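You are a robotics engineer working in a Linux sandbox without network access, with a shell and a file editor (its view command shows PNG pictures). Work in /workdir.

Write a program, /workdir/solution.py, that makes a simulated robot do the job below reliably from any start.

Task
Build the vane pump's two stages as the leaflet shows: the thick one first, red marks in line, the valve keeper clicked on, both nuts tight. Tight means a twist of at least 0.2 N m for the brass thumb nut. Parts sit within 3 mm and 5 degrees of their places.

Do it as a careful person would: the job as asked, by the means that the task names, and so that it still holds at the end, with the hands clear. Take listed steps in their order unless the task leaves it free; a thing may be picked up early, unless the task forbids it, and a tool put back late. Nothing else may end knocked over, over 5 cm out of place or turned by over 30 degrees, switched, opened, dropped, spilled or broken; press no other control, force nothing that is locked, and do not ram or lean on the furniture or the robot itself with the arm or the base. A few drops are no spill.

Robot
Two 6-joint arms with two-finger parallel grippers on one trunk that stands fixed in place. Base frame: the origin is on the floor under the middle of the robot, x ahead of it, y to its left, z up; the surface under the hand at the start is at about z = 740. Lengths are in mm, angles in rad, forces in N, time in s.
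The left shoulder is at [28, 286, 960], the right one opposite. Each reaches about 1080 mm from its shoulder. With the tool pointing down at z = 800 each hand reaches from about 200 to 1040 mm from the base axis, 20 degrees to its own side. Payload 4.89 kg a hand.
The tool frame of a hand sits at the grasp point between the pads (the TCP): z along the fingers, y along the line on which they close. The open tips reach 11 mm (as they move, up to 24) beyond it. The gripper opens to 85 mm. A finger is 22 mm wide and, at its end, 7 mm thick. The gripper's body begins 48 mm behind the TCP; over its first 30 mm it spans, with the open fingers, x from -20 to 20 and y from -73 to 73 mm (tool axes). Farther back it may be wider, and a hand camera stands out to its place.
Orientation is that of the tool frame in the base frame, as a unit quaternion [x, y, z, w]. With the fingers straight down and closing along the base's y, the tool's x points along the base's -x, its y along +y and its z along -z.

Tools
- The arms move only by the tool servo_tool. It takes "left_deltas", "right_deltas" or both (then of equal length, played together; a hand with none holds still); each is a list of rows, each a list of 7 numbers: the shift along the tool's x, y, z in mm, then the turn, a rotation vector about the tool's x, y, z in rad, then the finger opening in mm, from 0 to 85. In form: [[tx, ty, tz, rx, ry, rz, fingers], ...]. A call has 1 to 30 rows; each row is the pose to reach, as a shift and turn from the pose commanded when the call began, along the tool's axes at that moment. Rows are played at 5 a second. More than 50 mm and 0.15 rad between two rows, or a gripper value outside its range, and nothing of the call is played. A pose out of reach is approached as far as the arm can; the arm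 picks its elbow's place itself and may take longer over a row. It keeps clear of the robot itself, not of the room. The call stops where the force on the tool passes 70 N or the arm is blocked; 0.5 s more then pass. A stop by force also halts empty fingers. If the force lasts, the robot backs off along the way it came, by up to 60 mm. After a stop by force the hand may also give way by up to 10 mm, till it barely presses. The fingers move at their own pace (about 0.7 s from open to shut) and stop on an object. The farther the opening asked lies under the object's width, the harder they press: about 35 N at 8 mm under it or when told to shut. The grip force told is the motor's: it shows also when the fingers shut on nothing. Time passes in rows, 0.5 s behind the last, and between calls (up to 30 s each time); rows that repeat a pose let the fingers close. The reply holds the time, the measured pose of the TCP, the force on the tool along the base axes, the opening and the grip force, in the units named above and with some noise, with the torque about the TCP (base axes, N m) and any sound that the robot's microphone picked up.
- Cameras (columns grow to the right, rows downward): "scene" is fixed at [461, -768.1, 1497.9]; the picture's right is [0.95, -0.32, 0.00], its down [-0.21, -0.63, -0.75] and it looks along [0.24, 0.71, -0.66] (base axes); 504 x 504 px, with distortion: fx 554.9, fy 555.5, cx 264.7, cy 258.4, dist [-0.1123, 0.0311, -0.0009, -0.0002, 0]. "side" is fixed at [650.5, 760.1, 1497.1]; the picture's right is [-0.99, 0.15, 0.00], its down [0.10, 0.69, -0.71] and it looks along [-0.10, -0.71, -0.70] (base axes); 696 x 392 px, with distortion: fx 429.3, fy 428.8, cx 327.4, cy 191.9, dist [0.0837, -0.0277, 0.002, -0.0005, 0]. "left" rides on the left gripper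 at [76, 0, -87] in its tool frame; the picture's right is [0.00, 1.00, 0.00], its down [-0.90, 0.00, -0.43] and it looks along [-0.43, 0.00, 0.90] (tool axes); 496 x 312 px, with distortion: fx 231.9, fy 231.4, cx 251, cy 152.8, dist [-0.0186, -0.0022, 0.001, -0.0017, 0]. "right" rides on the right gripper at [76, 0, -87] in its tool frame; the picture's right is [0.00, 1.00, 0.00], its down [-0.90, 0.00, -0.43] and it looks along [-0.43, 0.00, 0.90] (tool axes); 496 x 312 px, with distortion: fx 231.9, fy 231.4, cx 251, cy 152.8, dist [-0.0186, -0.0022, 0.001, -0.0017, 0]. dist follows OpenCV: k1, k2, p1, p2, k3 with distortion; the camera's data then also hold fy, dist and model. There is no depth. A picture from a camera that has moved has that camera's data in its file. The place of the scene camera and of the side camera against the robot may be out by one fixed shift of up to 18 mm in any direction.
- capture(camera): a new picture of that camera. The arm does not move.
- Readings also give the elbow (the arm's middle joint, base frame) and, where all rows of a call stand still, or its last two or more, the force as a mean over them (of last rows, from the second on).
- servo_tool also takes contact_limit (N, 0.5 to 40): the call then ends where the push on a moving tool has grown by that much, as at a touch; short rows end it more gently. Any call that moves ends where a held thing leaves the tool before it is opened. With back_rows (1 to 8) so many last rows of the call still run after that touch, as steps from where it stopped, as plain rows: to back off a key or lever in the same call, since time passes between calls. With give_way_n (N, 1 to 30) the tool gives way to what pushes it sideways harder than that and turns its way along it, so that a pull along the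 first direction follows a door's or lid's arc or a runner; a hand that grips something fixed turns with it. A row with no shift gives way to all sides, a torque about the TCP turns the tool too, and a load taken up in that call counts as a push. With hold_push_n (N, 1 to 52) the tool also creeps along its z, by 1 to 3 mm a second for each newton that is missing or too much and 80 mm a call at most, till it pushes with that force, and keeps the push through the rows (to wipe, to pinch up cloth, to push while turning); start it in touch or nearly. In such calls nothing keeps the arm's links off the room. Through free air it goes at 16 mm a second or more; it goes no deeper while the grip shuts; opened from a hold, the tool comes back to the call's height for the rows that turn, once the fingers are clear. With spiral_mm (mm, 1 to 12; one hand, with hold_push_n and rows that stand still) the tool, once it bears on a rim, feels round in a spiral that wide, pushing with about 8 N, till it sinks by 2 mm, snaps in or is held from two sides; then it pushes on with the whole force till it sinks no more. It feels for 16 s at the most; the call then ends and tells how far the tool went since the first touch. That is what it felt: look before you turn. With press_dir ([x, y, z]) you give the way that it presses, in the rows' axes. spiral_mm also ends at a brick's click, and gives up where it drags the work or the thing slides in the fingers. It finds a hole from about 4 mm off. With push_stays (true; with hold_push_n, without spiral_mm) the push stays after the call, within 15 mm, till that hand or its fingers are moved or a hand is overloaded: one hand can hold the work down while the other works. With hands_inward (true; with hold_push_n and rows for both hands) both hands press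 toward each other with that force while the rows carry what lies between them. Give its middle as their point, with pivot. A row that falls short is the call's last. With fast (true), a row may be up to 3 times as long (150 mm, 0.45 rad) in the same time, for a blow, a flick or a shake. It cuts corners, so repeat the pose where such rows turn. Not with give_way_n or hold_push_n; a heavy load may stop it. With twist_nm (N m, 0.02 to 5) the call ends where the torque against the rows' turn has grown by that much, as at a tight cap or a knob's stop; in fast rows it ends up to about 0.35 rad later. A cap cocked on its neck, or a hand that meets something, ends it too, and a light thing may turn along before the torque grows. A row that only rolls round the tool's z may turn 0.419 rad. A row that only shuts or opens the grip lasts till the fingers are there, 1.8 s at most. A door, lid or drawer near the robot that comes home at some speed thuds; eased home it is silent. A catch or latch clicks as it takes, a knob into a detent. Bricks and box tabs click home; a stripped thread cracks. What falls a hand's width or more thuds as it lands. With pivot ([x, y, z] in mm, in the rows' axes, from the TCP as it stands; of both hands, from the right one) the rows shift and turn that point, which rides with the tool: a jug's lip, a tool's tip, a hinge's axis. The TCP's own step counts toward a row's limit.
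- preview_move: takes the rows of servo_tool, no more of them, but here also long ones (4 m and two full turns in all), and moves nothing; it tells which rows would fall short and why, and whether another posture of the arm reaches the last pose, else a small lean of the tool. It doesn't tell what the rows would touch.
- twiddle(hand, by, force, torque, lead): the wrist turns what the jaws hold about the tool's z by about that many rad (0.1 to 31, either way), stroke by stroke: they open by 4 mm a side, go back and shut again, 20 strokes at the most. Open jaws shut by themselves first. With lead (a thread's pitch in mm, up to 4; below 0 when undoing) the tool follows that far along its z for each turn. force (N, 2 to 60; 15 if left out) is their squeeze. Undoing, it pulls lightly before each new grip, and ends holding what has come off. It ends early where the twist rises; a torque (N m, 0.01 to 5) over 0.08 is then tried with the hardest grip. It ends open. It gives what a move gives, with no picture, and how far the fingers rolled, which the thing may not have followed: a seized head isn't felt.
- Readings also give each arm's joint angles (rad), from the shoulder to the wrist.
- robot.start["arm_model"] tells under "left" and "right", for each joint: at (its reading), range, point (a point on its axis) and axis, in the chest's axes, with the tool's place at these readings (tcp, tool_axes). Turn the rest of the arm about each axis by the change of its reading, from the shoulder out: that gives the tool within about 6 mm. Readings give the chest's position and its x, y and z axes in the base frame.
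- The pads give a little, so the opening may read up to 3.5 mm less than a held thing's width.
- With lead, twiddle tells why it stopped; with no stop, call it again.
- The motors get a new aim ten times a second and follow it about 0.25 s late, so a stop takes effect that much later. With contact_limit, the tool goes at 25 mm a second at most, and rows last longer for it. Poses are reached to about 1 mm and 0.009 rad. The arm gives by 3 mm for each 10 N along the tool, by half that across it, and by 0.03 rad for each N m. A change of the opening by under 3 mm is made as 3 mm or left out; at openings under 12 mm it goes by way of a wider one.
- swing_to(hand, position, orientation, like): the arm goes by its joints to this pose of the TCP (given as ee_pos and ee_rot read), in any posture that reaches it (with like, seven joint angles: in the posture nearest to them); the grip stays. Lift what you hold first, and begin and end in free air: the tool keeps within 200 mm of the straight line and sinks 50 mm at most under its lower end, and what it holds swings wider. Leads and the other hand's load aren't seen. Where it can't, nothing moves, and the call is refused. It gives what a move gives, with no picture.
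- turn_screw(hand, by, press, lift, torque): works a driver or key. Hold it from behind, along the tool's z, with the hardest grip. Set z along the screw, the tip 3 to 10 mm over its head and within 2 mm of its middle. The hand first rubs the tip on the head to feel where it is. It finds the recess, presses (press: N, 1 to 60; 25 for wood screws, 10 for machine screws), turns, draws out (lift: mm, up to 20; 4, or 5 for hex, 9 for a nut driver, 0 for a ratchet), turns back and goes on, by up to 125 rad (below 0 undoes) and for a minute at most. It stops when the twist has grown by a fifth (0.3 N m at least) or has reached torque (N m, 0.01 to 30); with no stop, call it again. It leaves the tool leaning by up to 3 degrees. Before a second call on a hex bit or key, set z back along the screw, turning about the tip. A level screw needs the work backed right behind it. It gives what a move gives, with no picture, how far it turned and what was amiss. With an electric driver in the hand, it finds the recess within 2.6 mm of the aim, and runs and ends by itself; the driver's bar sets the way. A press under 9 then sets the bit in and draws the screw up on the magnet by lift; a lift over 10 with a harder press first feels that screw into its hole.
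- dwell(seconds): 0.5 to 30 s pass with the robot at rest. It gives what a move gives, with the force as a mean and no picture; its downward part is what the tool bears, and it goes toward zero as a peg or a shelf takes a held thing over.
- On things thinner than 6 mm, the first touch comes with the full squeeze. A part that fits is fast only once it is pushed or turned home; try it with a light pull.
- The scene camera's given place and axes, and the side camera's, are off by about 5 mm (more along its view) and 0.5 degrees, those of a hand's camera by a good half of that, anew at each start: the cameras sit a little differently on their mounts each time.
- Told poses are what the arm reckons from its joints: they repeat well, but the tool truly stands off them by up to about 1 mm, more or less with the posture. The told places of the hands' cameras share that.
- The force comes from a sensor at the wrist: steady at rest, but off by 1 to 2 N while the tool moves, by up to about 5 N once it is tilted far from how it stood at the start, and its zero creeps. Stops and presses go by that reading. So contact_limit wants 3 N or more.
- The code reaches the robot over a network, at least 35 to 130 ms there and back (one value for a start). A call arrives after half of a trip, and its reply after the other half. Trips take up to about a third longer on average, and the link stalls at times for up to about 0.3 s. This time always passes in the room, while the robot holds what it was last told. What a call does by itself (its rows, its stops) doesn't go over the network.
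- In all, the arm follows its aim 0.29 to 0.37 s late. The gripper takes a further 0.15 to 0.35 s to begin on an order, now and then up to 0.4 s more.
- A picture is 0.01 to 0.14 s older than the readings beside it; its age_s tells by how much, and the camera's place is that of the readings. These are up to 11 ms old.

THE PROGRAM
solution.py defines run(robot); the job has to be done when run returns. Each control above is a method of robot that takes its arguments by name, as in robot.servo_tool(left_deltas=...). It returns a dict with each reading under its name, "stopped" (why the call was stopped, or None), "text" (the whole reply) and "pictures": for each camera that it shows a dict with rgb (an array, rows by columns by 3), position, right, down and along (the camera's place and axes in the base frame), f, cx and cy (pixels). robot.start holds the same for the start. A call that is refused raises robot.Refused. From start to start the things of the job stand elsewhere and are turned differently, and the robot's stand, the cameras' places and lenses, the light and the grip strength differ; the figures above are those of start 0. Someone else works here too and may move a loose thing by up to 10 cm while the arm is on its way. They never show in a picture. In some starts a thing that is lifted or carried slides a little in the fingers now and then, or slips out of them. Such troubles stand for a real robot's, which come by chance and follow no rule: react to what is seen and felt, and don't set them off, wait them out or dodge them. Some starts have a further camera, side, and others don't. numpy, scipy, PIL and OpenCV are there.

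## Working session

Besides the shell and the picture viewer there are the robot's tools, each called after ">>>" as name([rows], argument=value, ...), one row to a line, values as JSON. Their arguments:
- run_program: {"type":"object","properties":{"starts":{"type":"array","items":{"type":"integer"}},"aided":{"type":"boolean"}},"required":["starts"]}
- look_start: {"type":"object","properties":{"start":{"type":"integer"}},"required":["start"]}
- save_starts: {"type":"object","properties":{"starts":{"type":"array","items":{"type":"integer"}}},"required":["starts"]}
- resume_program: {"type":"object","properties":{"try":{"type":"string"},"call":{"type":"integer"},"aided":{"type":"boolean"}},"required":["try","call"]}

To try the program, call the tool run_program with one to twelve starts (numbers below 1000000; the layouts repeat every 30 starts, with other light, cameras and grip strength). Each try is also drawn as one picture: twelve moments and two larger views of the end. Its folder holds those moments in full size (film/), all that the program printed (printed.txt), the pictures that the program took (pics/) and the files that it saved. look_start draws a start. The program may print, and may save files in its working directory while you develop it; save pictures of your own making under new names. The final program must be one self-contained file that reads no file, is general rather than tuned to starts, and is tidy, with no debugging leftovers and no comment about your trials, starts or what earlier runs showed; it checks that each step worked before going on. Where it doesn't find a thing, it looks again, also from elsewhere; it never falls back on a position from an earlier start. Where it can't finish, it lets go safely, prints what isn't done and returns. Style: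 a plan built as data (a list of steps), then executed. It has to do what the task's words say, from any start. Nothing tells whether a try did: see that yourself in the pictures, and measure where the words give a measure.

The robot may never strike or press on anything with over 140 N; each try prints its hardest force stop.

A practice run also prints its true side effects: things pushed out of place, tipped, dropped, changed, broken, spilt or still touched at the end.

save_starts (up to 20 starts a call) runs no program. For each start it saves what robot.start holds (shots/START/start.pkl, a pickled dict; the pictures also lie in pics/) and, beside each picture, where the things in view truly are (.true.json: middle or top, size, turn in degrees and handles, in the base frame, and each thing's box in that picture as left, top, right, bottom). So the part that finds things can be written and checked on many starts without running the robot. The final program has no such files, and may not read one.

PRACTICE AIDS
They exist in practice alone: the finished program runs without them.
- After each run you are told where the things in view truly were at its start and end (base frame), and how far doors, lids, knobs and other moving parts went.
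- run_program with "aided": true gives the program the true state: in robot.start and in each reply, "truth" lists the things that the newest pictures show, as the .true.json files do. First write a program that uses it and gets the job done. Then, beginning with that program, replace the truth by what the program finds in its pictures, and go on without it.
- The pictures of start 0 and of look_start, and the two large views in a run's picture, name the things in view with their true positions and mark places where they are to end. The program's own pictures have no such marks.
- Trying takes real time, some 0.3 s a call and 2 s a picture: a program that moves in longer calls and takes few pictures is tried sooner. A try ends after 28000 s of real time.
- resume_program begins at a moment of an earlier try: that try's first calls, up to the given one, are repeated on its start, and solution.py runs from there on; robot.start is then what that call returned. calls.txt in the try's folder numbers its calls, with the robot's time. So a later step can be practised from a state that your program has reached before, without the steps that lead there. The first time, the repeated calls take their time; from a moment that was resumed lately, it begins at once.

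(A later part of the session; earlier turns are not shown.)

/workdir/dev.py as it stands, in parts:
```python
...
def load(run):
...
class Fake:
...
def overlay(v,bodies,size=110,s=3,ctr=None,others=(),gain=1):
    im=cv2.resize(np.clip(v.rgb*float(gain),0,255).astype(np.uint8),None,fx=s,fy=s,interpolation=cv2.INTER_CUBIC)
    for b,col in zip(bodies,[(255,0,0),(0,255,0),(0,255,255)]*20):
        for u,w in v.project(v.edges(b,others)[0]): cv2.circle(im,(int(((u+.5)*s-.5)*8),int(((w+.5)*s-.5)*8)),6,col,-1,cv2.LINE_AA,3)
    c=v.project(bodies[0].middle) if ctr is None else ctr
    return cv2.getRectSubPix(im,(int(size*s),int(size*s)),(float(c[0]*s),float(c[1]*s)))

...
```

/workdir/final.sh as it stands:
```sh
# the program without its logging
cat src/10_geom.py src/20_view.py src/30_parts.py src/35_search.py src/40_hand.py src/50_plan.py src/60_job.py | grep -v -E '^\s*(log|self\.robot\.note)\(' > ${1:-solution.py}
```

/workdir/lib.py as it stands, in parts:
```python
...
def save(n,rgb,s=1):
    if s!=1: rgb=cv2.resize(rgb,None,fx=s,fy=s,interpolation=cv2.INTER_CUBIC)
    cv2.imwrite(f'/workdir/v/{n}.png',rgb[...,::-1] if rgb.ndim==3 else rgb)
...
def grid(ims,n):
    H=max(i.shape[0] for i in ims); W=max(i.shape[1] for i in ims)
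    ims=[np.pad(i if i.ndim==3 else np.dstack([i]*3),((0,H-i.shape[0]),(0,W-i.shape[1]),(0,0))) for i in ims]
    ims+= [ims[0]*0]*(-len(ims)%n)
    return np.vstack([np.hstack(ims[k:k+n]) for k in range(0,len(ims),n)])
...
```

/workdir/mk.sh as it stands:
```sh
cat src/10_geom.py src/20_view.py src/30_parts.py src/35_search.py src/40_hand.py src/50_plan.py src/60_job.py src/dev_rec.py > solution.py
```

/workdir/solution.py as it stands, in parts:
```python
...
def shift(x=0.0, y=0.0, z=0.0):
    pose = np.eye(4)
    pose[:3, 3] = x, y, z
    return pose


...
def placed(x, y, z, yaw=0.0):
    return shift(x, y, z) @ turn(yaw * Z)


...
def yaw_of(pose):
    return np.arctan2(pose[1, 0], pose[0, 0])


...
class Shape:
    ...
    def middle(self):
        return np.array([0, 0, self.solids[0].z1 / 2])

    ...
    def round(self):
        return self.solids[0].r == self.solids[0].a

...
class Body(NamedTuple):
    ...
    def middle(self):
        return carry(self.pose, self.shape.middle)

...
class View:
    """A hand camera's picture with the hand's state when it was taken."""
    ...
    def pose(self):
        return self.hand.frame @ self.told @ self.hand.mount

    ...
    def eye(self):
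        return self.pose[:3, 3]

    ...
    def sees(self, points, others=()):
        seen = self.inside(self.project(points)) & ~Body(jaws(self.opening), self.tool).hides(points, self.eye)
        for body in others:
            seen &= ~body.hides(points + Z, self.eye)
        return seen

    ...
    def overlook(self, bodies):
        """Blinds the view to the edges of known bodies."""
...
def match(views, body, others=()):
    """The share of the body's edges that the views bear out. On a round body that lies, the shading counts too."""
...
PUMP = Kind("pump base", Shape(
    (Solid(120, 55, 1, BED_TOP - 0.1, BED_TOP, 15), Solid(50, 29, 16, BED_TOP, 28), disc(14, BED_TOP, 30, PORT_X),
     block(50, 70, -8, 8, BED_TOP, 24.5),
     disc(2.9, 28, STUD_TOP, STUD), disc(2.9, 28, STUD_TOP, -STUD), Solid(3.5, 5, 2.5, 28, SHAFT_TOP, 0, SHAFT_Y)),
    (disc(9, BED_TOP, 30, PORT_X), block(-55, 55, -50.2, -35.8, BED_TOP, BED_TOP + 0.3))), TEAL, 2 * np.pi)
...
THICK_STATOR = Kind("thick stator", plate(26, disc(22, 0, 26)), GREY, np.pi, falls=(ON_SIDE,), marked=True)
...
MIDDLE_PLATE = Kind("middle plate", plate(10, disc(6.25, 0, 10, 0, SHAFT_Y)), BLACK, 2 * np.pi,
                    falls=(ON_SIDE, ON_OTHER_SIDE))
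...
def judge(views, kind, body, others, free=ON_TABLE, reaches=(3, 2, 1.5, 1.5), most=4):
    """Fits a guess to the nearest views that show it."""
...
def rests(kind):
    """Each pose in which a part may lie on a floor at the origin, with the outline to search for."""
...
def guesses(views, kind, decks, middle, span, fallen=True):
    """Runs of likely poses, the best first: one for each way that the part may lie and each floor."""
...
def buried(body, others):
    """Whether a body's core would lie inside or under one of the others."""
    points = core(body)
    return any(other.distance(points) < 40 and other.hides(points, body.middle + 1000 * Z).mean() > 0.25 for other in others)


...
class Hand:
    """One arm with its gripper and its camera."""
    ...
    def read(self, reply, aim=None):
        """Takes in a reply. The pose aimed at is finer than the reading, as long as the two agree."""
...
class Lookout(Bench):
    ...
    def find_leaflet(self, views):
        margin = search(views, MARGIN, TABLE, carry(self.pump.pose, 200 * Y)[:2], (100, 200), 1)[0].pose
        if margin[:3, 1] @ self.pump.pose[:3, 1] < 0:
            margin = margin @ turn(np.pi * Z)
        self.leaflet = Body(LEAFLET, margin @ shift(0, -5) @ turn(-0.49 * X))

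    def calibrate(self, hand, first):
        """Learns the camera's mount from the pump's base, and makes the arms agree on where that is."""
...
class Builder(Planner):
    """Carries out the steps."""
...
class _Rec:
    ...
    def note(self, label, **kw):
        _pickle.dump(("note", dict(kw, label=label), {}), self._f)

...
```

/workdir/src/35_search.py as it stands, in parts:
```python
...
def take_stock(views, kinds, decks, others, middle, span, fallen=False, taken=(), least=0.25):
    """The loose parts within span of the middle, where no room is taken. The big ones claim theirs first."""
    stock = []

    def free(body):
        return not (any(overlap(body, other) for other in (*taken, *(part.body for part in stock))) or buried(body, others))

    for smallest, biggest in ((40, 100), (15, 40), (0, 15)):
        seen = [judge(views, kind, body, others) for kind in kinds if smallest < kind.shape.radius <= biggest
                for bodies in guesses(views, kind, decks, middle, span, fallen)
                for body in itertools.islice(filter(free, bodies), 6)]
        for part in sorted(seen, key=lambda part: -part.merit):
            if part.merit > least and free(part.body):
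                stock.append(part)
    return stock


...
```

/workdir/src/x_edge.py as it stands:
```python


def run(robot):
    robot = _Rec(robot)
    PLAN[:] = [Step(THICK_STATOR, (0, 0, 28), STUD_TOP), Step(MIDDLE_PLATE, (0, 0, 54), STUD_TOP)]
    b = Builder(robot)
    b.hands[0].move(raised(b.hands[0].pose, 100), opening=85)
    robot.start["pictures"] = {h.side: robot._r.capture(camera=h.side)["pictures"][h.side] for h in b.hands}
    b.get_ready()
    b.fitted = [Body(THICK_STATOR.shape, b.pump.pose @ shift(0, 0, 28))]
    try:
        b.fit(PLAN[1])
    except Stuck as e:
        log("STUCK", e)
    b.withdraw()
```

```bash
cd /workdir; sh mk.sh; cat > t58.py <<'E'
import solution as S, numpy as np, sys
from dev import *
def load_views(run):
    R=load(run); st=R[0][2]
    H={s:S.Hand(Fake(st),s) for s in('left','right')}
    V=[]; cal={'left':[],'right':[]}; note=None
    job=S.Builder(Fake(st)); job.hands=list(H.values())
    for n,kw,r in R[1:]:
        if n=='note': note=kw; continue
        if n=='capture':
            h=H[kw['camera']]; v=S.View(h,r['pictures'][h.side]); v.truth=r.get('truth',[]); v.note=note; V.append(v); cal[h.side].append(v)
            if len(cal[h.side])==5:
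                if job.pump is None: job.pump=S.Body(S.PUMP.shape,S.placed(670,20,740,-np.pi/2))
                it=iter(cal[h.side]); job.look_from=lambda *a: next(it); job.calibrate(h,h.side=='right')
        else:
            for h in H.values(): h.read(r)
    return job,V
if __name__=='__main__':
    job,V=load_views('046_start0')
    b=S.Body(S.MIDDLE_PLATE.shape,S.placed(762,121,740,np.radians(84))@S.rests(S.MIDDLE_PLATE)[1][0])
    ims=[]
    for v in V:
        if v.note and v.note.get('afresh') and v.sees(b.middle[None]).all():
            ims.append(overlay(v,[b],160,2.5)); print(v.eye.round(),S.match([v],b))
    save('film',grid(ims,4))
E
python3 t58.py
```

```text
[ 463.  133. 1025.] 0.540701596795237
[ 602.  133. 1025.] 0.5075097042555918
[ 743.  133. 1023.] 0.39930563691628634
[ 741.  323. 1024.] 0.2661034118372492
[ 603.  320. 1025.] 0.4150014722774104
[ 607.  -38. 1020.] 0.5060171358641801
[ 746.  -38. 1019.] 0.6057777533985136
```

View /workdir/v/film.png

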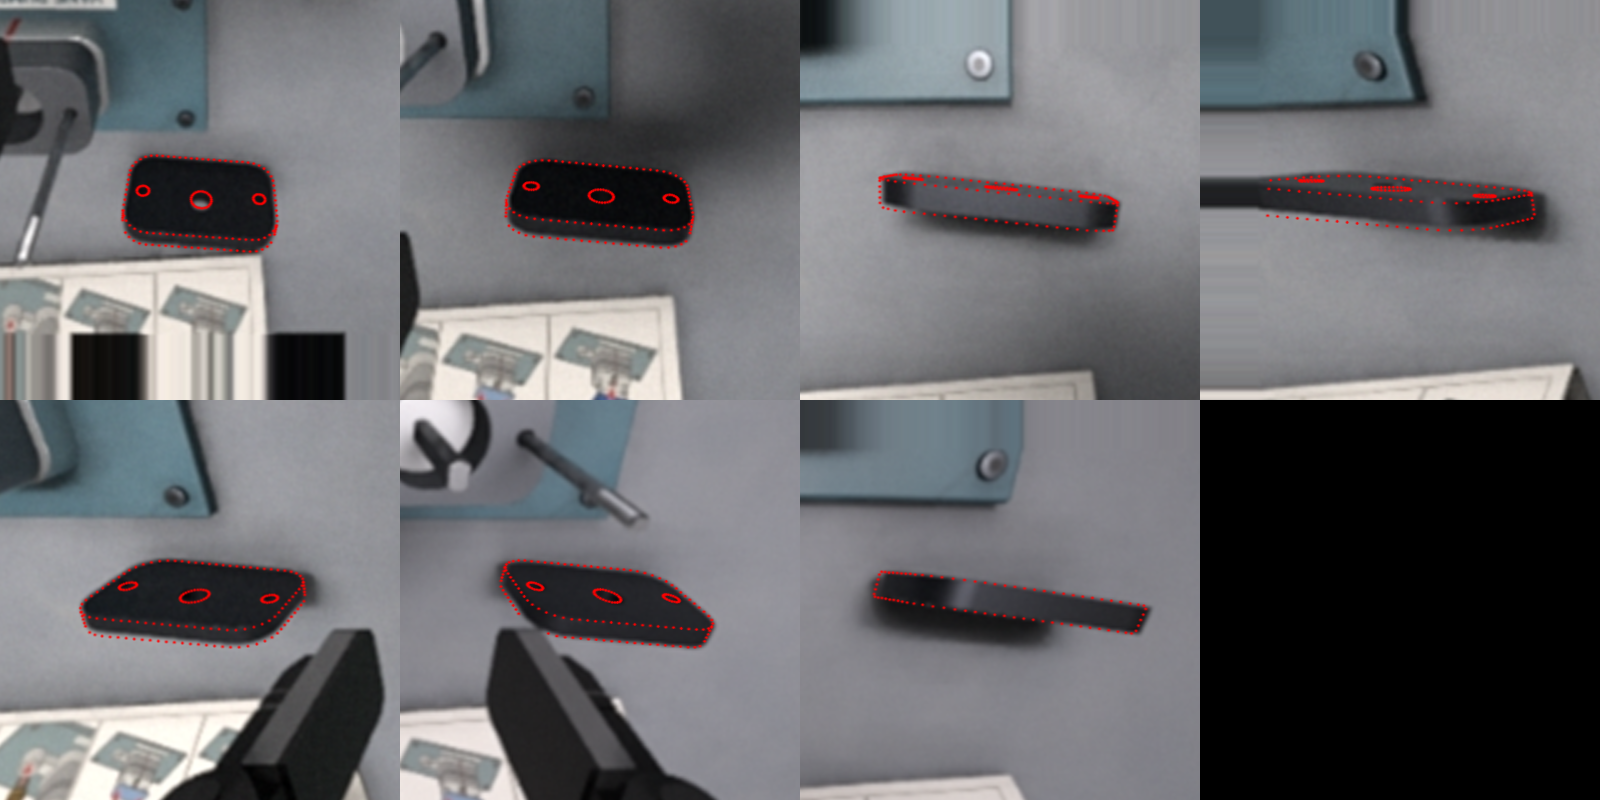

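```bash
cd /workdir; cat > t59.py <<'E'
import solution as S, numpy as np, t58
job,V=t58.load_views('046_start0')
views=[v for v in V if v.note and v.note.get('afresh')]
job.fitted=[S.Body(S.THICK_STATOR.shape,job.pump.pose@S.shift(0,0,28))]
job.find_leaflet(V[5:20]); job.holders=[]
for v in views: v.overlook([job.pump,*job.fitted])
K=S.MIDDLE_PLATE
middle=job.pump.pose[:2,3]+(-50,-50)
for bodies in S.guesses(views,K,[],middle,(380,600)):
    d=[np.linalg.norm(b.middle[:2]-(762,121)) for b in bodies]; i=int(np.argmin(d))
    p=S.judge(views,K,bodies[i],job.fixtures)
    print(len(bodies),'rank',i,'dist %.1f'%d[i],bodies[i].middle.round(),np.degrees(S.yaw_of(bodies[i].pose)).round(),'merit %.2f'%p.merit,p.body.middle.round(),S.buried(bodies[i],job.fixtures),[b.middle[:2].round().tolist() for b in bodies[:8]])
b=S.Body(K.shape,S.placed(762,121,740,np.radians(84))@S.rests(K)[1][0])
print(S.judge(views,K,b,job.fixtures).merit,[(k.shape) for r,k in S.rests(K)[1:2]])
E
python3 t59.py
```

```text
40 rank 30 dist 12.0 [750. 123. 745.] 81.0 merit 0.13 [751. 122. 745.] False [[388.0, 391.0], [388.0, 175.0], [528.0, 327.0], [388.0, 224.0], [388.0, 296.0], [388.0, 273.0], [388.0, 327.0], [388.0, -6.0]]
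40 rank 7 dist 6.4 [760. 115. 769.] 84.0 merit 0.41 [760. 118. 769.] False [[882.0, -569.0], [427.0, 413.0], [845.0, 413.0], [601.0, 413.0], [707.0, 413.0], [359.0, 422.0], [906.0, -194.0], [760.0, 115.0]]
40 rank 7 dist 6.4 [760. 115. 769.] 84.0 merit 0.41 [760. 118. 769.] False [[882.0, -569.0], [427.0, 413.0], [845.0, 413.0], [601.0, 413.0], [707.0, 413.0], [359.0, 422.0], [906.0, -194.0], [760.0, 115.0]]
0.4965738427427034 [Shape(solids=(Solid(a=np.float64(45.998026119706566), b=np.float64(5.000000000000007), r=np.float64(0.5), z0=0, z1=np.float64(57.996052239413146), x=np.float64(0.0), y=np.float64(0.0)),), holes=(), notches=())]
```

```bash
cd /workdir; python3 - <<'E'
def sub(f,a,b):
    s=open(f).read(); assert s.count(a)==1,(f,a,s.count(a)); open(f,'w').write(s.replace(a,b))
sub('src/35_search.py','itertools.islice(filter(free, bodies), 6)]','itertools.islice(filter(free, bodies), 14 if fallen else 6)]')
E
sh mk.sh; cat src/x_edge.py >> solution.py
```

```text
(no output)
```

>>> resume_program(try="030_start0", call=101, aided=true)

```text
start 0: the program ran to its end; ended at 657 s after 196 calls; force stops 0; side effects: none; picture: runs/047_start0/film.png
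truly, at the start (base frame, mm): thick stator middle [794.0, 77.0, 753.0], turned 89.0 degrees; thick rotor middle [742.0, 375.0, 753.0], turned -115.0 degrees; long vane middle [483.0, -172.0, 761.0], turned -73.0 degrees; long vane middle [495.0, -210.0, 761.0], turned -73.0 degrees; thin stator middle [489.0, 97.0, 749.0], turned 104.0 degrees; thin rotor middle [610.0, 193.0, 749.0], turned -106.0 degrees; short vane middle [609.0, -363.0, 749.0], turned -20.0 degrees; short vane middle [676.0, -195.0, 749.0], turned 0.0 degrees; black middle plate middle [712.0, 251.0, 745.0], turned 8.0 degrees; silver end plate middle [527.0, 326.0, 755.0], turned 4.0 degrees; exhaust valve middle [487.0, 0.0, 745.0], turned 132.0 degrees; inlet strainer middle [808.0, -395.0, 755.0], turned 89.0 degrees; blue oil baffle middle [753.0, -270.0, 756.0], turned -108.0 degrees; spacer sleeve middle [578.0, 56.0, 753.0], turned -20.0 degrees; spacer sleeve middle [666.0, -376.0, 753.0], turned 99.0 degrees; valve keeper middle [610.0, -221.0, 746.0], turned 62.0 degrees
truly, at the end (base frame, mm): thick stator middle [670.0, 20.0, 781.0], turned -90.0 degrees; thick rotor middle [742.0, 375.0, 753.0], turned -115.0 degrees; long vane middle [483.0, -172.0, 761.0], turned -73.0 degrees; long vane middle [495.0, -210.0, 761.0], turned -73.0 degrees; thin stator middle [489.0, 97.0, 749.0], turned 104.0 degrees; thin rotor middle [610.0, 193.0, 749.0], turned -106.0 degrees; short vane middle [609.0, -363.0, 749.0], turned -20.0 degrees; short vane middle [676.0, -195.0, 749.0], turned 0.0 degrees; black middle plate middle [669.0, 20.0, 799.0], turned 90.0 degrees; silver end plate middle [527.0, 326.0, 755.0], turned 4.0 degrees; exhaust valve middle [487.0, 0.0, 745.0], turned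 132.0 degrees; inlet strainer middle [808.0, -395.0, 755.0], turned 89.0 degrees; blue oil baffle middle [753.0, -270.0, 756.0], turned -108.0 degrees; spacer sleeve middle [578.0, 56.0, 753.0], turned -20.0 degrees; spacer sleeve middle [666.0, -376.0, 753.0], turned 99.0 degrees; valve keeper middle [610.0, -221.0, 746.0], turned 62.0 degrees
```

```bash
cd /workdir; cut -c1-200 runs/047_start0/log.txt; tail -5 runs/047_start0/printed.txt
```

```text
holders [[500.7, -228.9, 740.6], [753.0, -269.1, 740.0]] 16
seek False [] ['TRUE', [[[762.0, 121.0, 769.0], 90]]]
seek True [[[760.9, 121.8, 768.9], 0.51, 90], [[369.7, -371.6, 769.0], 0.29, 90], [[369.4, -147.7, 769.1], 0.27, 90], [[369.8, -295.6, 769.0], 0.26, 90]] ['TRUE', [[[762.0, 121.0, 769.0], 90]]]
inspect middle plate 0.57 90 [761.6, 121.9, 768.9] lead 0.45 TRUE [0.4, -0.9, 0.1] yaw 0 tilt 90
hold left 30.4 ['to', [764.7, 230.7, 786.0], -0.0] width 10.0 tool [-11.0, 19.0, 5.0] [0.5, -0.87, -0.0]
hover 0.81 [-0.5, 1.9, 0.0]
descent [0.0, 0.0, 0.0] [0.7, -2.3, -0.1]
grip 9.9 dz 0.0 35.1 [0.5, -2.2, 0.0]
gauge [-0.4, 0.2, -0.4] [-0.0, -0.5, 0.0] 0.61 TRUE [0.9, -3.3, 0.4] yaw 0 tilt 90
down [-1.1, -0.5, -1.5] [2.5, -0.6, -4.8] stopped in row 7 (left hand): the force on the tool changed by as much as was asked; the commanded pose now lies on the row's line, as far along as the tool g
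inspect middle plate 0.61 90 [770.6, 228.7, 785.9] lead 0.53 TRUE [0.4, -0.7, 0.1] yaw -177 tilt 90
hold left -5.4 ['to', [769.7, 230.7, 750.0], -1.0] width 58.0 tool [-11.7, 0.0, -9.0] [0.87, 0.0, 0.5]
hover 0.66 [1.2, -0.1, 0.0]
descent [0.0, 0.0, 0.0] [0.6, -1.5, -0.3]
grip 58.1 dz 0.0 29.8 [0.8, -1.2, -0.2]
gauge [-0.4, 0.0, -0.6] [0.0, 0.5, 0.1] 0.58 TRUE [-0.6, -1.2, -1.2] yaw 6 tilt 90
down [-0.6, 0.3, -0.1] [2.7, -0.9, -4.3] stopped in row 7 (left hand): the force on the tool changed by as much as was asked; the commanded pose now lies on the row's line, as far along as the tool go
inspect middle plate 0.65 0 [770.2, 229.8, 745.0] lead 0.61 TRUE [0.8, -0.8, 0.0] yaw -180 tilt 180
hold left 3.2 seat width 58 tool [-0.0, 0.0, 21.7] [0.0, 0.0, -1.0]
hover 0.7 [-0.2, 0.6, 0.0]
descent [0.0, 0.0, 0.0] [1.0, -1.1, 0.7]
grip 58.1 dz 0.0 29.0 [0.6, -0.9, 1.1]
gauge [-0.7, 0.1, 0.3] [-0.0, 0.5, 0.1] 0.72 TRUE [0.9, -1.8, -0.4] yaw -180 tilt 180
gauge [-0.2, -0.1, 0.4] [0.0, -0.3, -0.1] 0.64 TRUE [0.6, 0.2, -0.1] yaw 180 tilt 180
lower True [-0.6, -0.2, 62.8] [1.1, -1.6, -3.2] []
spiral [-1.9, -1.1, -0.4] [0.4, -1.7, 1.6] : it sank and bears again, or is held from
placed 2 [-0.8, -0.4, 0.4] 0.69 TRUE [-0.7, -0.7, 0.0] yaw -180 tilt 180
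```

```bash
cd /workdir; for f in src/[1-6]*.py; do awk -v f=$f 'length($0)>120 && $0 !~ /^ *(log|self\.robot\.note)\(/ {print f":"FNR": "$0}' $f; done; sh final.sh /tmp/fin.py; python3 -m pyflakes /tmp/fin.py 2>&1 | head; python3 - <<'E'
import ast,re
s=open('/tmp/fin.py').read(); t=ast.parse(s)
names=[n.name for n in ast.walk(t) if isinstance(n,(ast.FunctionDef,ast.ClassDef))]+[x.id for n in t.body if isinstance(n,ast.Assign) for tg in n.targets for x in ast.walk(tg) if isinstance(x,ast.Name)]
print([n for n in set(names) if len(re.findall(r'\b'+n+r'\b',s))<2])
print([n.name for n in ast.walk(t) if isinstance(n,(ast.FunctionDef,ast.ClassDef)) and not ast.get_docstring(n)])
E
```

```text
src/10_geom.py:154:     return np.vstack([np.c_[rim, np.full(len(rim), z)] for z in np.linspace(solid.z0, solid.z1, int((solid.z1 - solid.z0) / 15) + 2)])
src/10_geom.py:263:         """Points of the first solid that show its colour from above: on its top, or half way along if it lies on its side."""
src/10_geom.py:305:                for wide, thick, back, front in ((11, 7, tip - 12, tip), (11, 14, tip - 42, tip - 12), (14, 32, -48, tip - 42)))
src/20_view.py:84:             return np.dstack([np.dstack([red - (green + blue) / 2, 0.87 * (green - blue)]) / (bright + 0.15)[..., None], bright])
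src/20_view.py:88:             grey = np.median(self.smooth[(norm(against(grey)[..., :2], axis=2) < limit) & (self.open_sight > 0)], axis=0)
src/20_view.py:93:         table = [(self.eye[0] + ahead, self.eye[1] + aside, TABLE + 10) for ahead in (0, 100, 200) for aside in (-150, 0, 150)]
src/20_view.py:178:             pull = np.stack([((view.project(points + 0.1 * axis) - pixels) * normals).sum(1) for axis in (X, Y, Z)], 1) * 10
src/30_parts.py:83:                                       tuple(block(x - 7, x + 7, -3.5, 3.5, 8, 14) for x in (-60, -20, 20, 60))), GREY, np.pi)
src/30_parts.py:99: KEEPER = Kind("valve keeper", Shape((disc(6.9, 0, 10.6), disc(5.6, 10.6, 12)), (disc(3, 0, 0.1),)), RED, falls=toppled(np.pi / 2))
src/35_search.py:20:         shown = np.argwhere(view.inside(view.project(coarse)) & (norm(coarse - view.eye, axis=2) < 1.8 * (view.eye[2] - TABLE)))
src/35_search.py:31:         total[patch] += np.dstack([laid.real, laid.imag, sample(likeness(view.tint, colour), pixels)]) * trust[..., None]
src/35_search.py:101:     shown = sorted((pair for pair in shown if pair[1].mean() > 0.6), key=lambda pair: norm(pair[0].eye - body.middle))[:most]
src/35_search.py:106:     colour = np.mean([likeness(sample(view.tint, view.project(body.face[seen])), kind.colour).mean() for view, seen in shown])
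src/35_search.py:141:                 yield [Body(kind.shape, body.pose @ rest) for body in search(views, looks, floor, (low + high) / 2, (high - low) / 2)
src/35_search.py:152:     return any(other.distance(points) < 40 and other.hides(points, body.middle + 1000 * Z).mean() > 0.25 for other in others)
src/35_search.py:165:         return not (any(overlap(body, other) for other in (*taken, *(part.body for part in stock))) or buried(body, others))
src/35_search.py:200:         scores[seen] = seen.merit + 1.5 * covered - handicaps[kind] - 0.06 * (free is ANY_WAY) - buried(seen.body, others)
src/40_hand.py:9:     """The way from shoulder to wrist, the arm's heading, the last joint's angle and the places of the wrist's joints."""
src/60_job.py:115: HIGH_STANDS = [placed(0, 0, height, yaw) @ shift(*offset) @ DOWN for height in (90, 150) for yaw in (0, 0.8, -0.8, 1.6, -1.6)
src/60_job.py:190:         It looks for what has changed since the overview; or afresh, from other places, and no finding rules a place out.
src/60_job.py:205:         seen = take_stock(views, [kind], self.decks, self.fixtures, middle, (380, 600), True, taken, 0.25 if afresh else 0.12)
src/60_job.py:229:             known = sum(other.kind == kind and other.merit > SURE and not overlap(part.body, other.body) for other in self.stock)
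src/60_job.py:271:             stands = ((hand, level @ placed(0, -out, height, np.pi / 2 + yaw) @ DOWN) for hand in self.hands_for(side[:3, 3])
src/60_job.py:331:     The part's skin and the way up are given in a pinch frame. The tips clear the floor, also once the part is tipped about y.
src/60_job.py:355:         """How little a tool pose is to be liked: it is tight, twists the wrist, points the camera outward or has failed."""
src/60_job.py:378:         ways = sorted((25 * abs(lean) + 0.4 * abs(aside) + 4 * higher + self.hand_cost(hand, part.body.middle), lean, aside, higher, index, flip)
src/60_job.py:386:             if tips - 11 * abs(np.sin(lean)) + max(0, 11 - kind.shape.solids[0].a) * abs(np.sin(lean)) > kind.shape.solids[0].z1 - 2:
src/60_job.py:388:             tool = shift(grip.aside + aside, 0, tips) @ turn((grip.lean + lean) * Y) @ turn(flip * Z) @ pinch((0, 0, 0), 0, grip.width)
src/60_job.py:394:             hold = Hold(cost + min(taking) + min(leaving), hand, tool, grip.width, starts[np.argmin(taking)], seats[np.argmin(leaving)], True)
src/60_job.py:407:             ways = [(lean, aside, 0, 8 * abs(lean) + 0.2 * abs(aside)) for lean in (0, 0.4, -0.4) for aside in (0, 7, -7, 14, -14)]
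src/60_job.py:414:                 cost += 35 * (1 - (abs(end[2, 2]) if part.kind.reversible else end[2, 2])) + 6 * max(0, 4.2 - depth) ** 2
src/60_job.py:420:         return best._replace(end=self.free_place(best.hand, Body(part.kind.shape, best.end), best.tool, best.width, others, part.body.middle))
src/60_job.py:425:         spots = [self.pump.pose[:3, 3] + (ahead, aside, 0) for ahead in range(-200, 101, 30) for aside in range(-390, 331, 30)]
src/60_job.py:428:         costs = [0.02 * norm((spot - near)[:2]) + 0.3 * max(0, 45 - room) + self.hand_cost(hand, spot) for spot, room in zip(spots, rooms)]
src/60_job.py:434:                 cost = costs[index] + self.effort(hand, pose @ tool, width, others) + 4 * abs((pose @ tool)[:2, 2] @ (np.cos(heading), np.sin(heading)))
src/60_job.py:452:         near = (other for other in self.stock if other is not part and hold.cost > 2 * AWKWARD and part.body.gap([other.body]) < 20)
src/60_job.py:471:         seen = judge([hand.look()], kind, Body(kind.shape, hold.start), self.fixtures, freedom((3 * X, 3 * Y)), (5, 3, 2, 1.5, 1.5))
src/60_job.py:501:         body = refine(views, Body(kind.shape, hand.pose @ hand.held.pose), freedom((x, 0.2 * y, 1.5 * Z), (0.02 * y, 0.005 * z)),
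src/60_job.py:522:         self.put_down(hand, kind, self.free_place(hand, body, inv(hand.held.pose), hand.opening, self.obstacles(), hand.place))
src/60_job.py:530:         """The topmost rotor has play on its shaft: this takes a pose from where it belongs to where the view shows it."""
src/60_job.py:577:             seen = max((judge(views, kind, Body(kind.shape, raised(seat, height)), self.fixtures, freedom((X, Y, 2 * Z)), most=5)
src/60_job.py:611:             skews = [yaw_of(self.rotor_offset(view))] + [slant(view, vane) for vane in (self.fitted[-1], Body(step.kind.shape, seat))]
src/60_job.py:621:         hand, goal = self.poise([seat @ spin @ pinch(step.kind.shape.height * Z, 0, 0) for spin in step.kind.alike], 0, 0)
python3.13: No module named pyflakes
[]
['shift', 'turn', 'placed', 'raised', 'at_height', 'carry', 'turn_of', 'yaw_of', 'wrap', 'unit', 'disc', 'block', 'Body', 'sample', 'plate', 'rotor', 'ring', 'core', 'run', 'distance', 'farthest', 'corners', 'hides', 'height', 'middle', 'round', 'radius', 'skin', 'hides', 'middle', 'skin', 'hides', '__init__', 'pose', 'tool', 'eye', 'project', 'inside', 'sees', 'smooth', 'free', 'consider', 'leading', 'differs', '__init__', 'place', 'reaches', 'grip', 'look', '__init__', 'fixtures', 'obstacles', 'park', 'can_stand', 'look_from', 'can_see', '__init__', 'find_pump', 'find_leaflet', '__init__', 'hand_cost', 'plan', 'let_go', 'against', 'room']
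```

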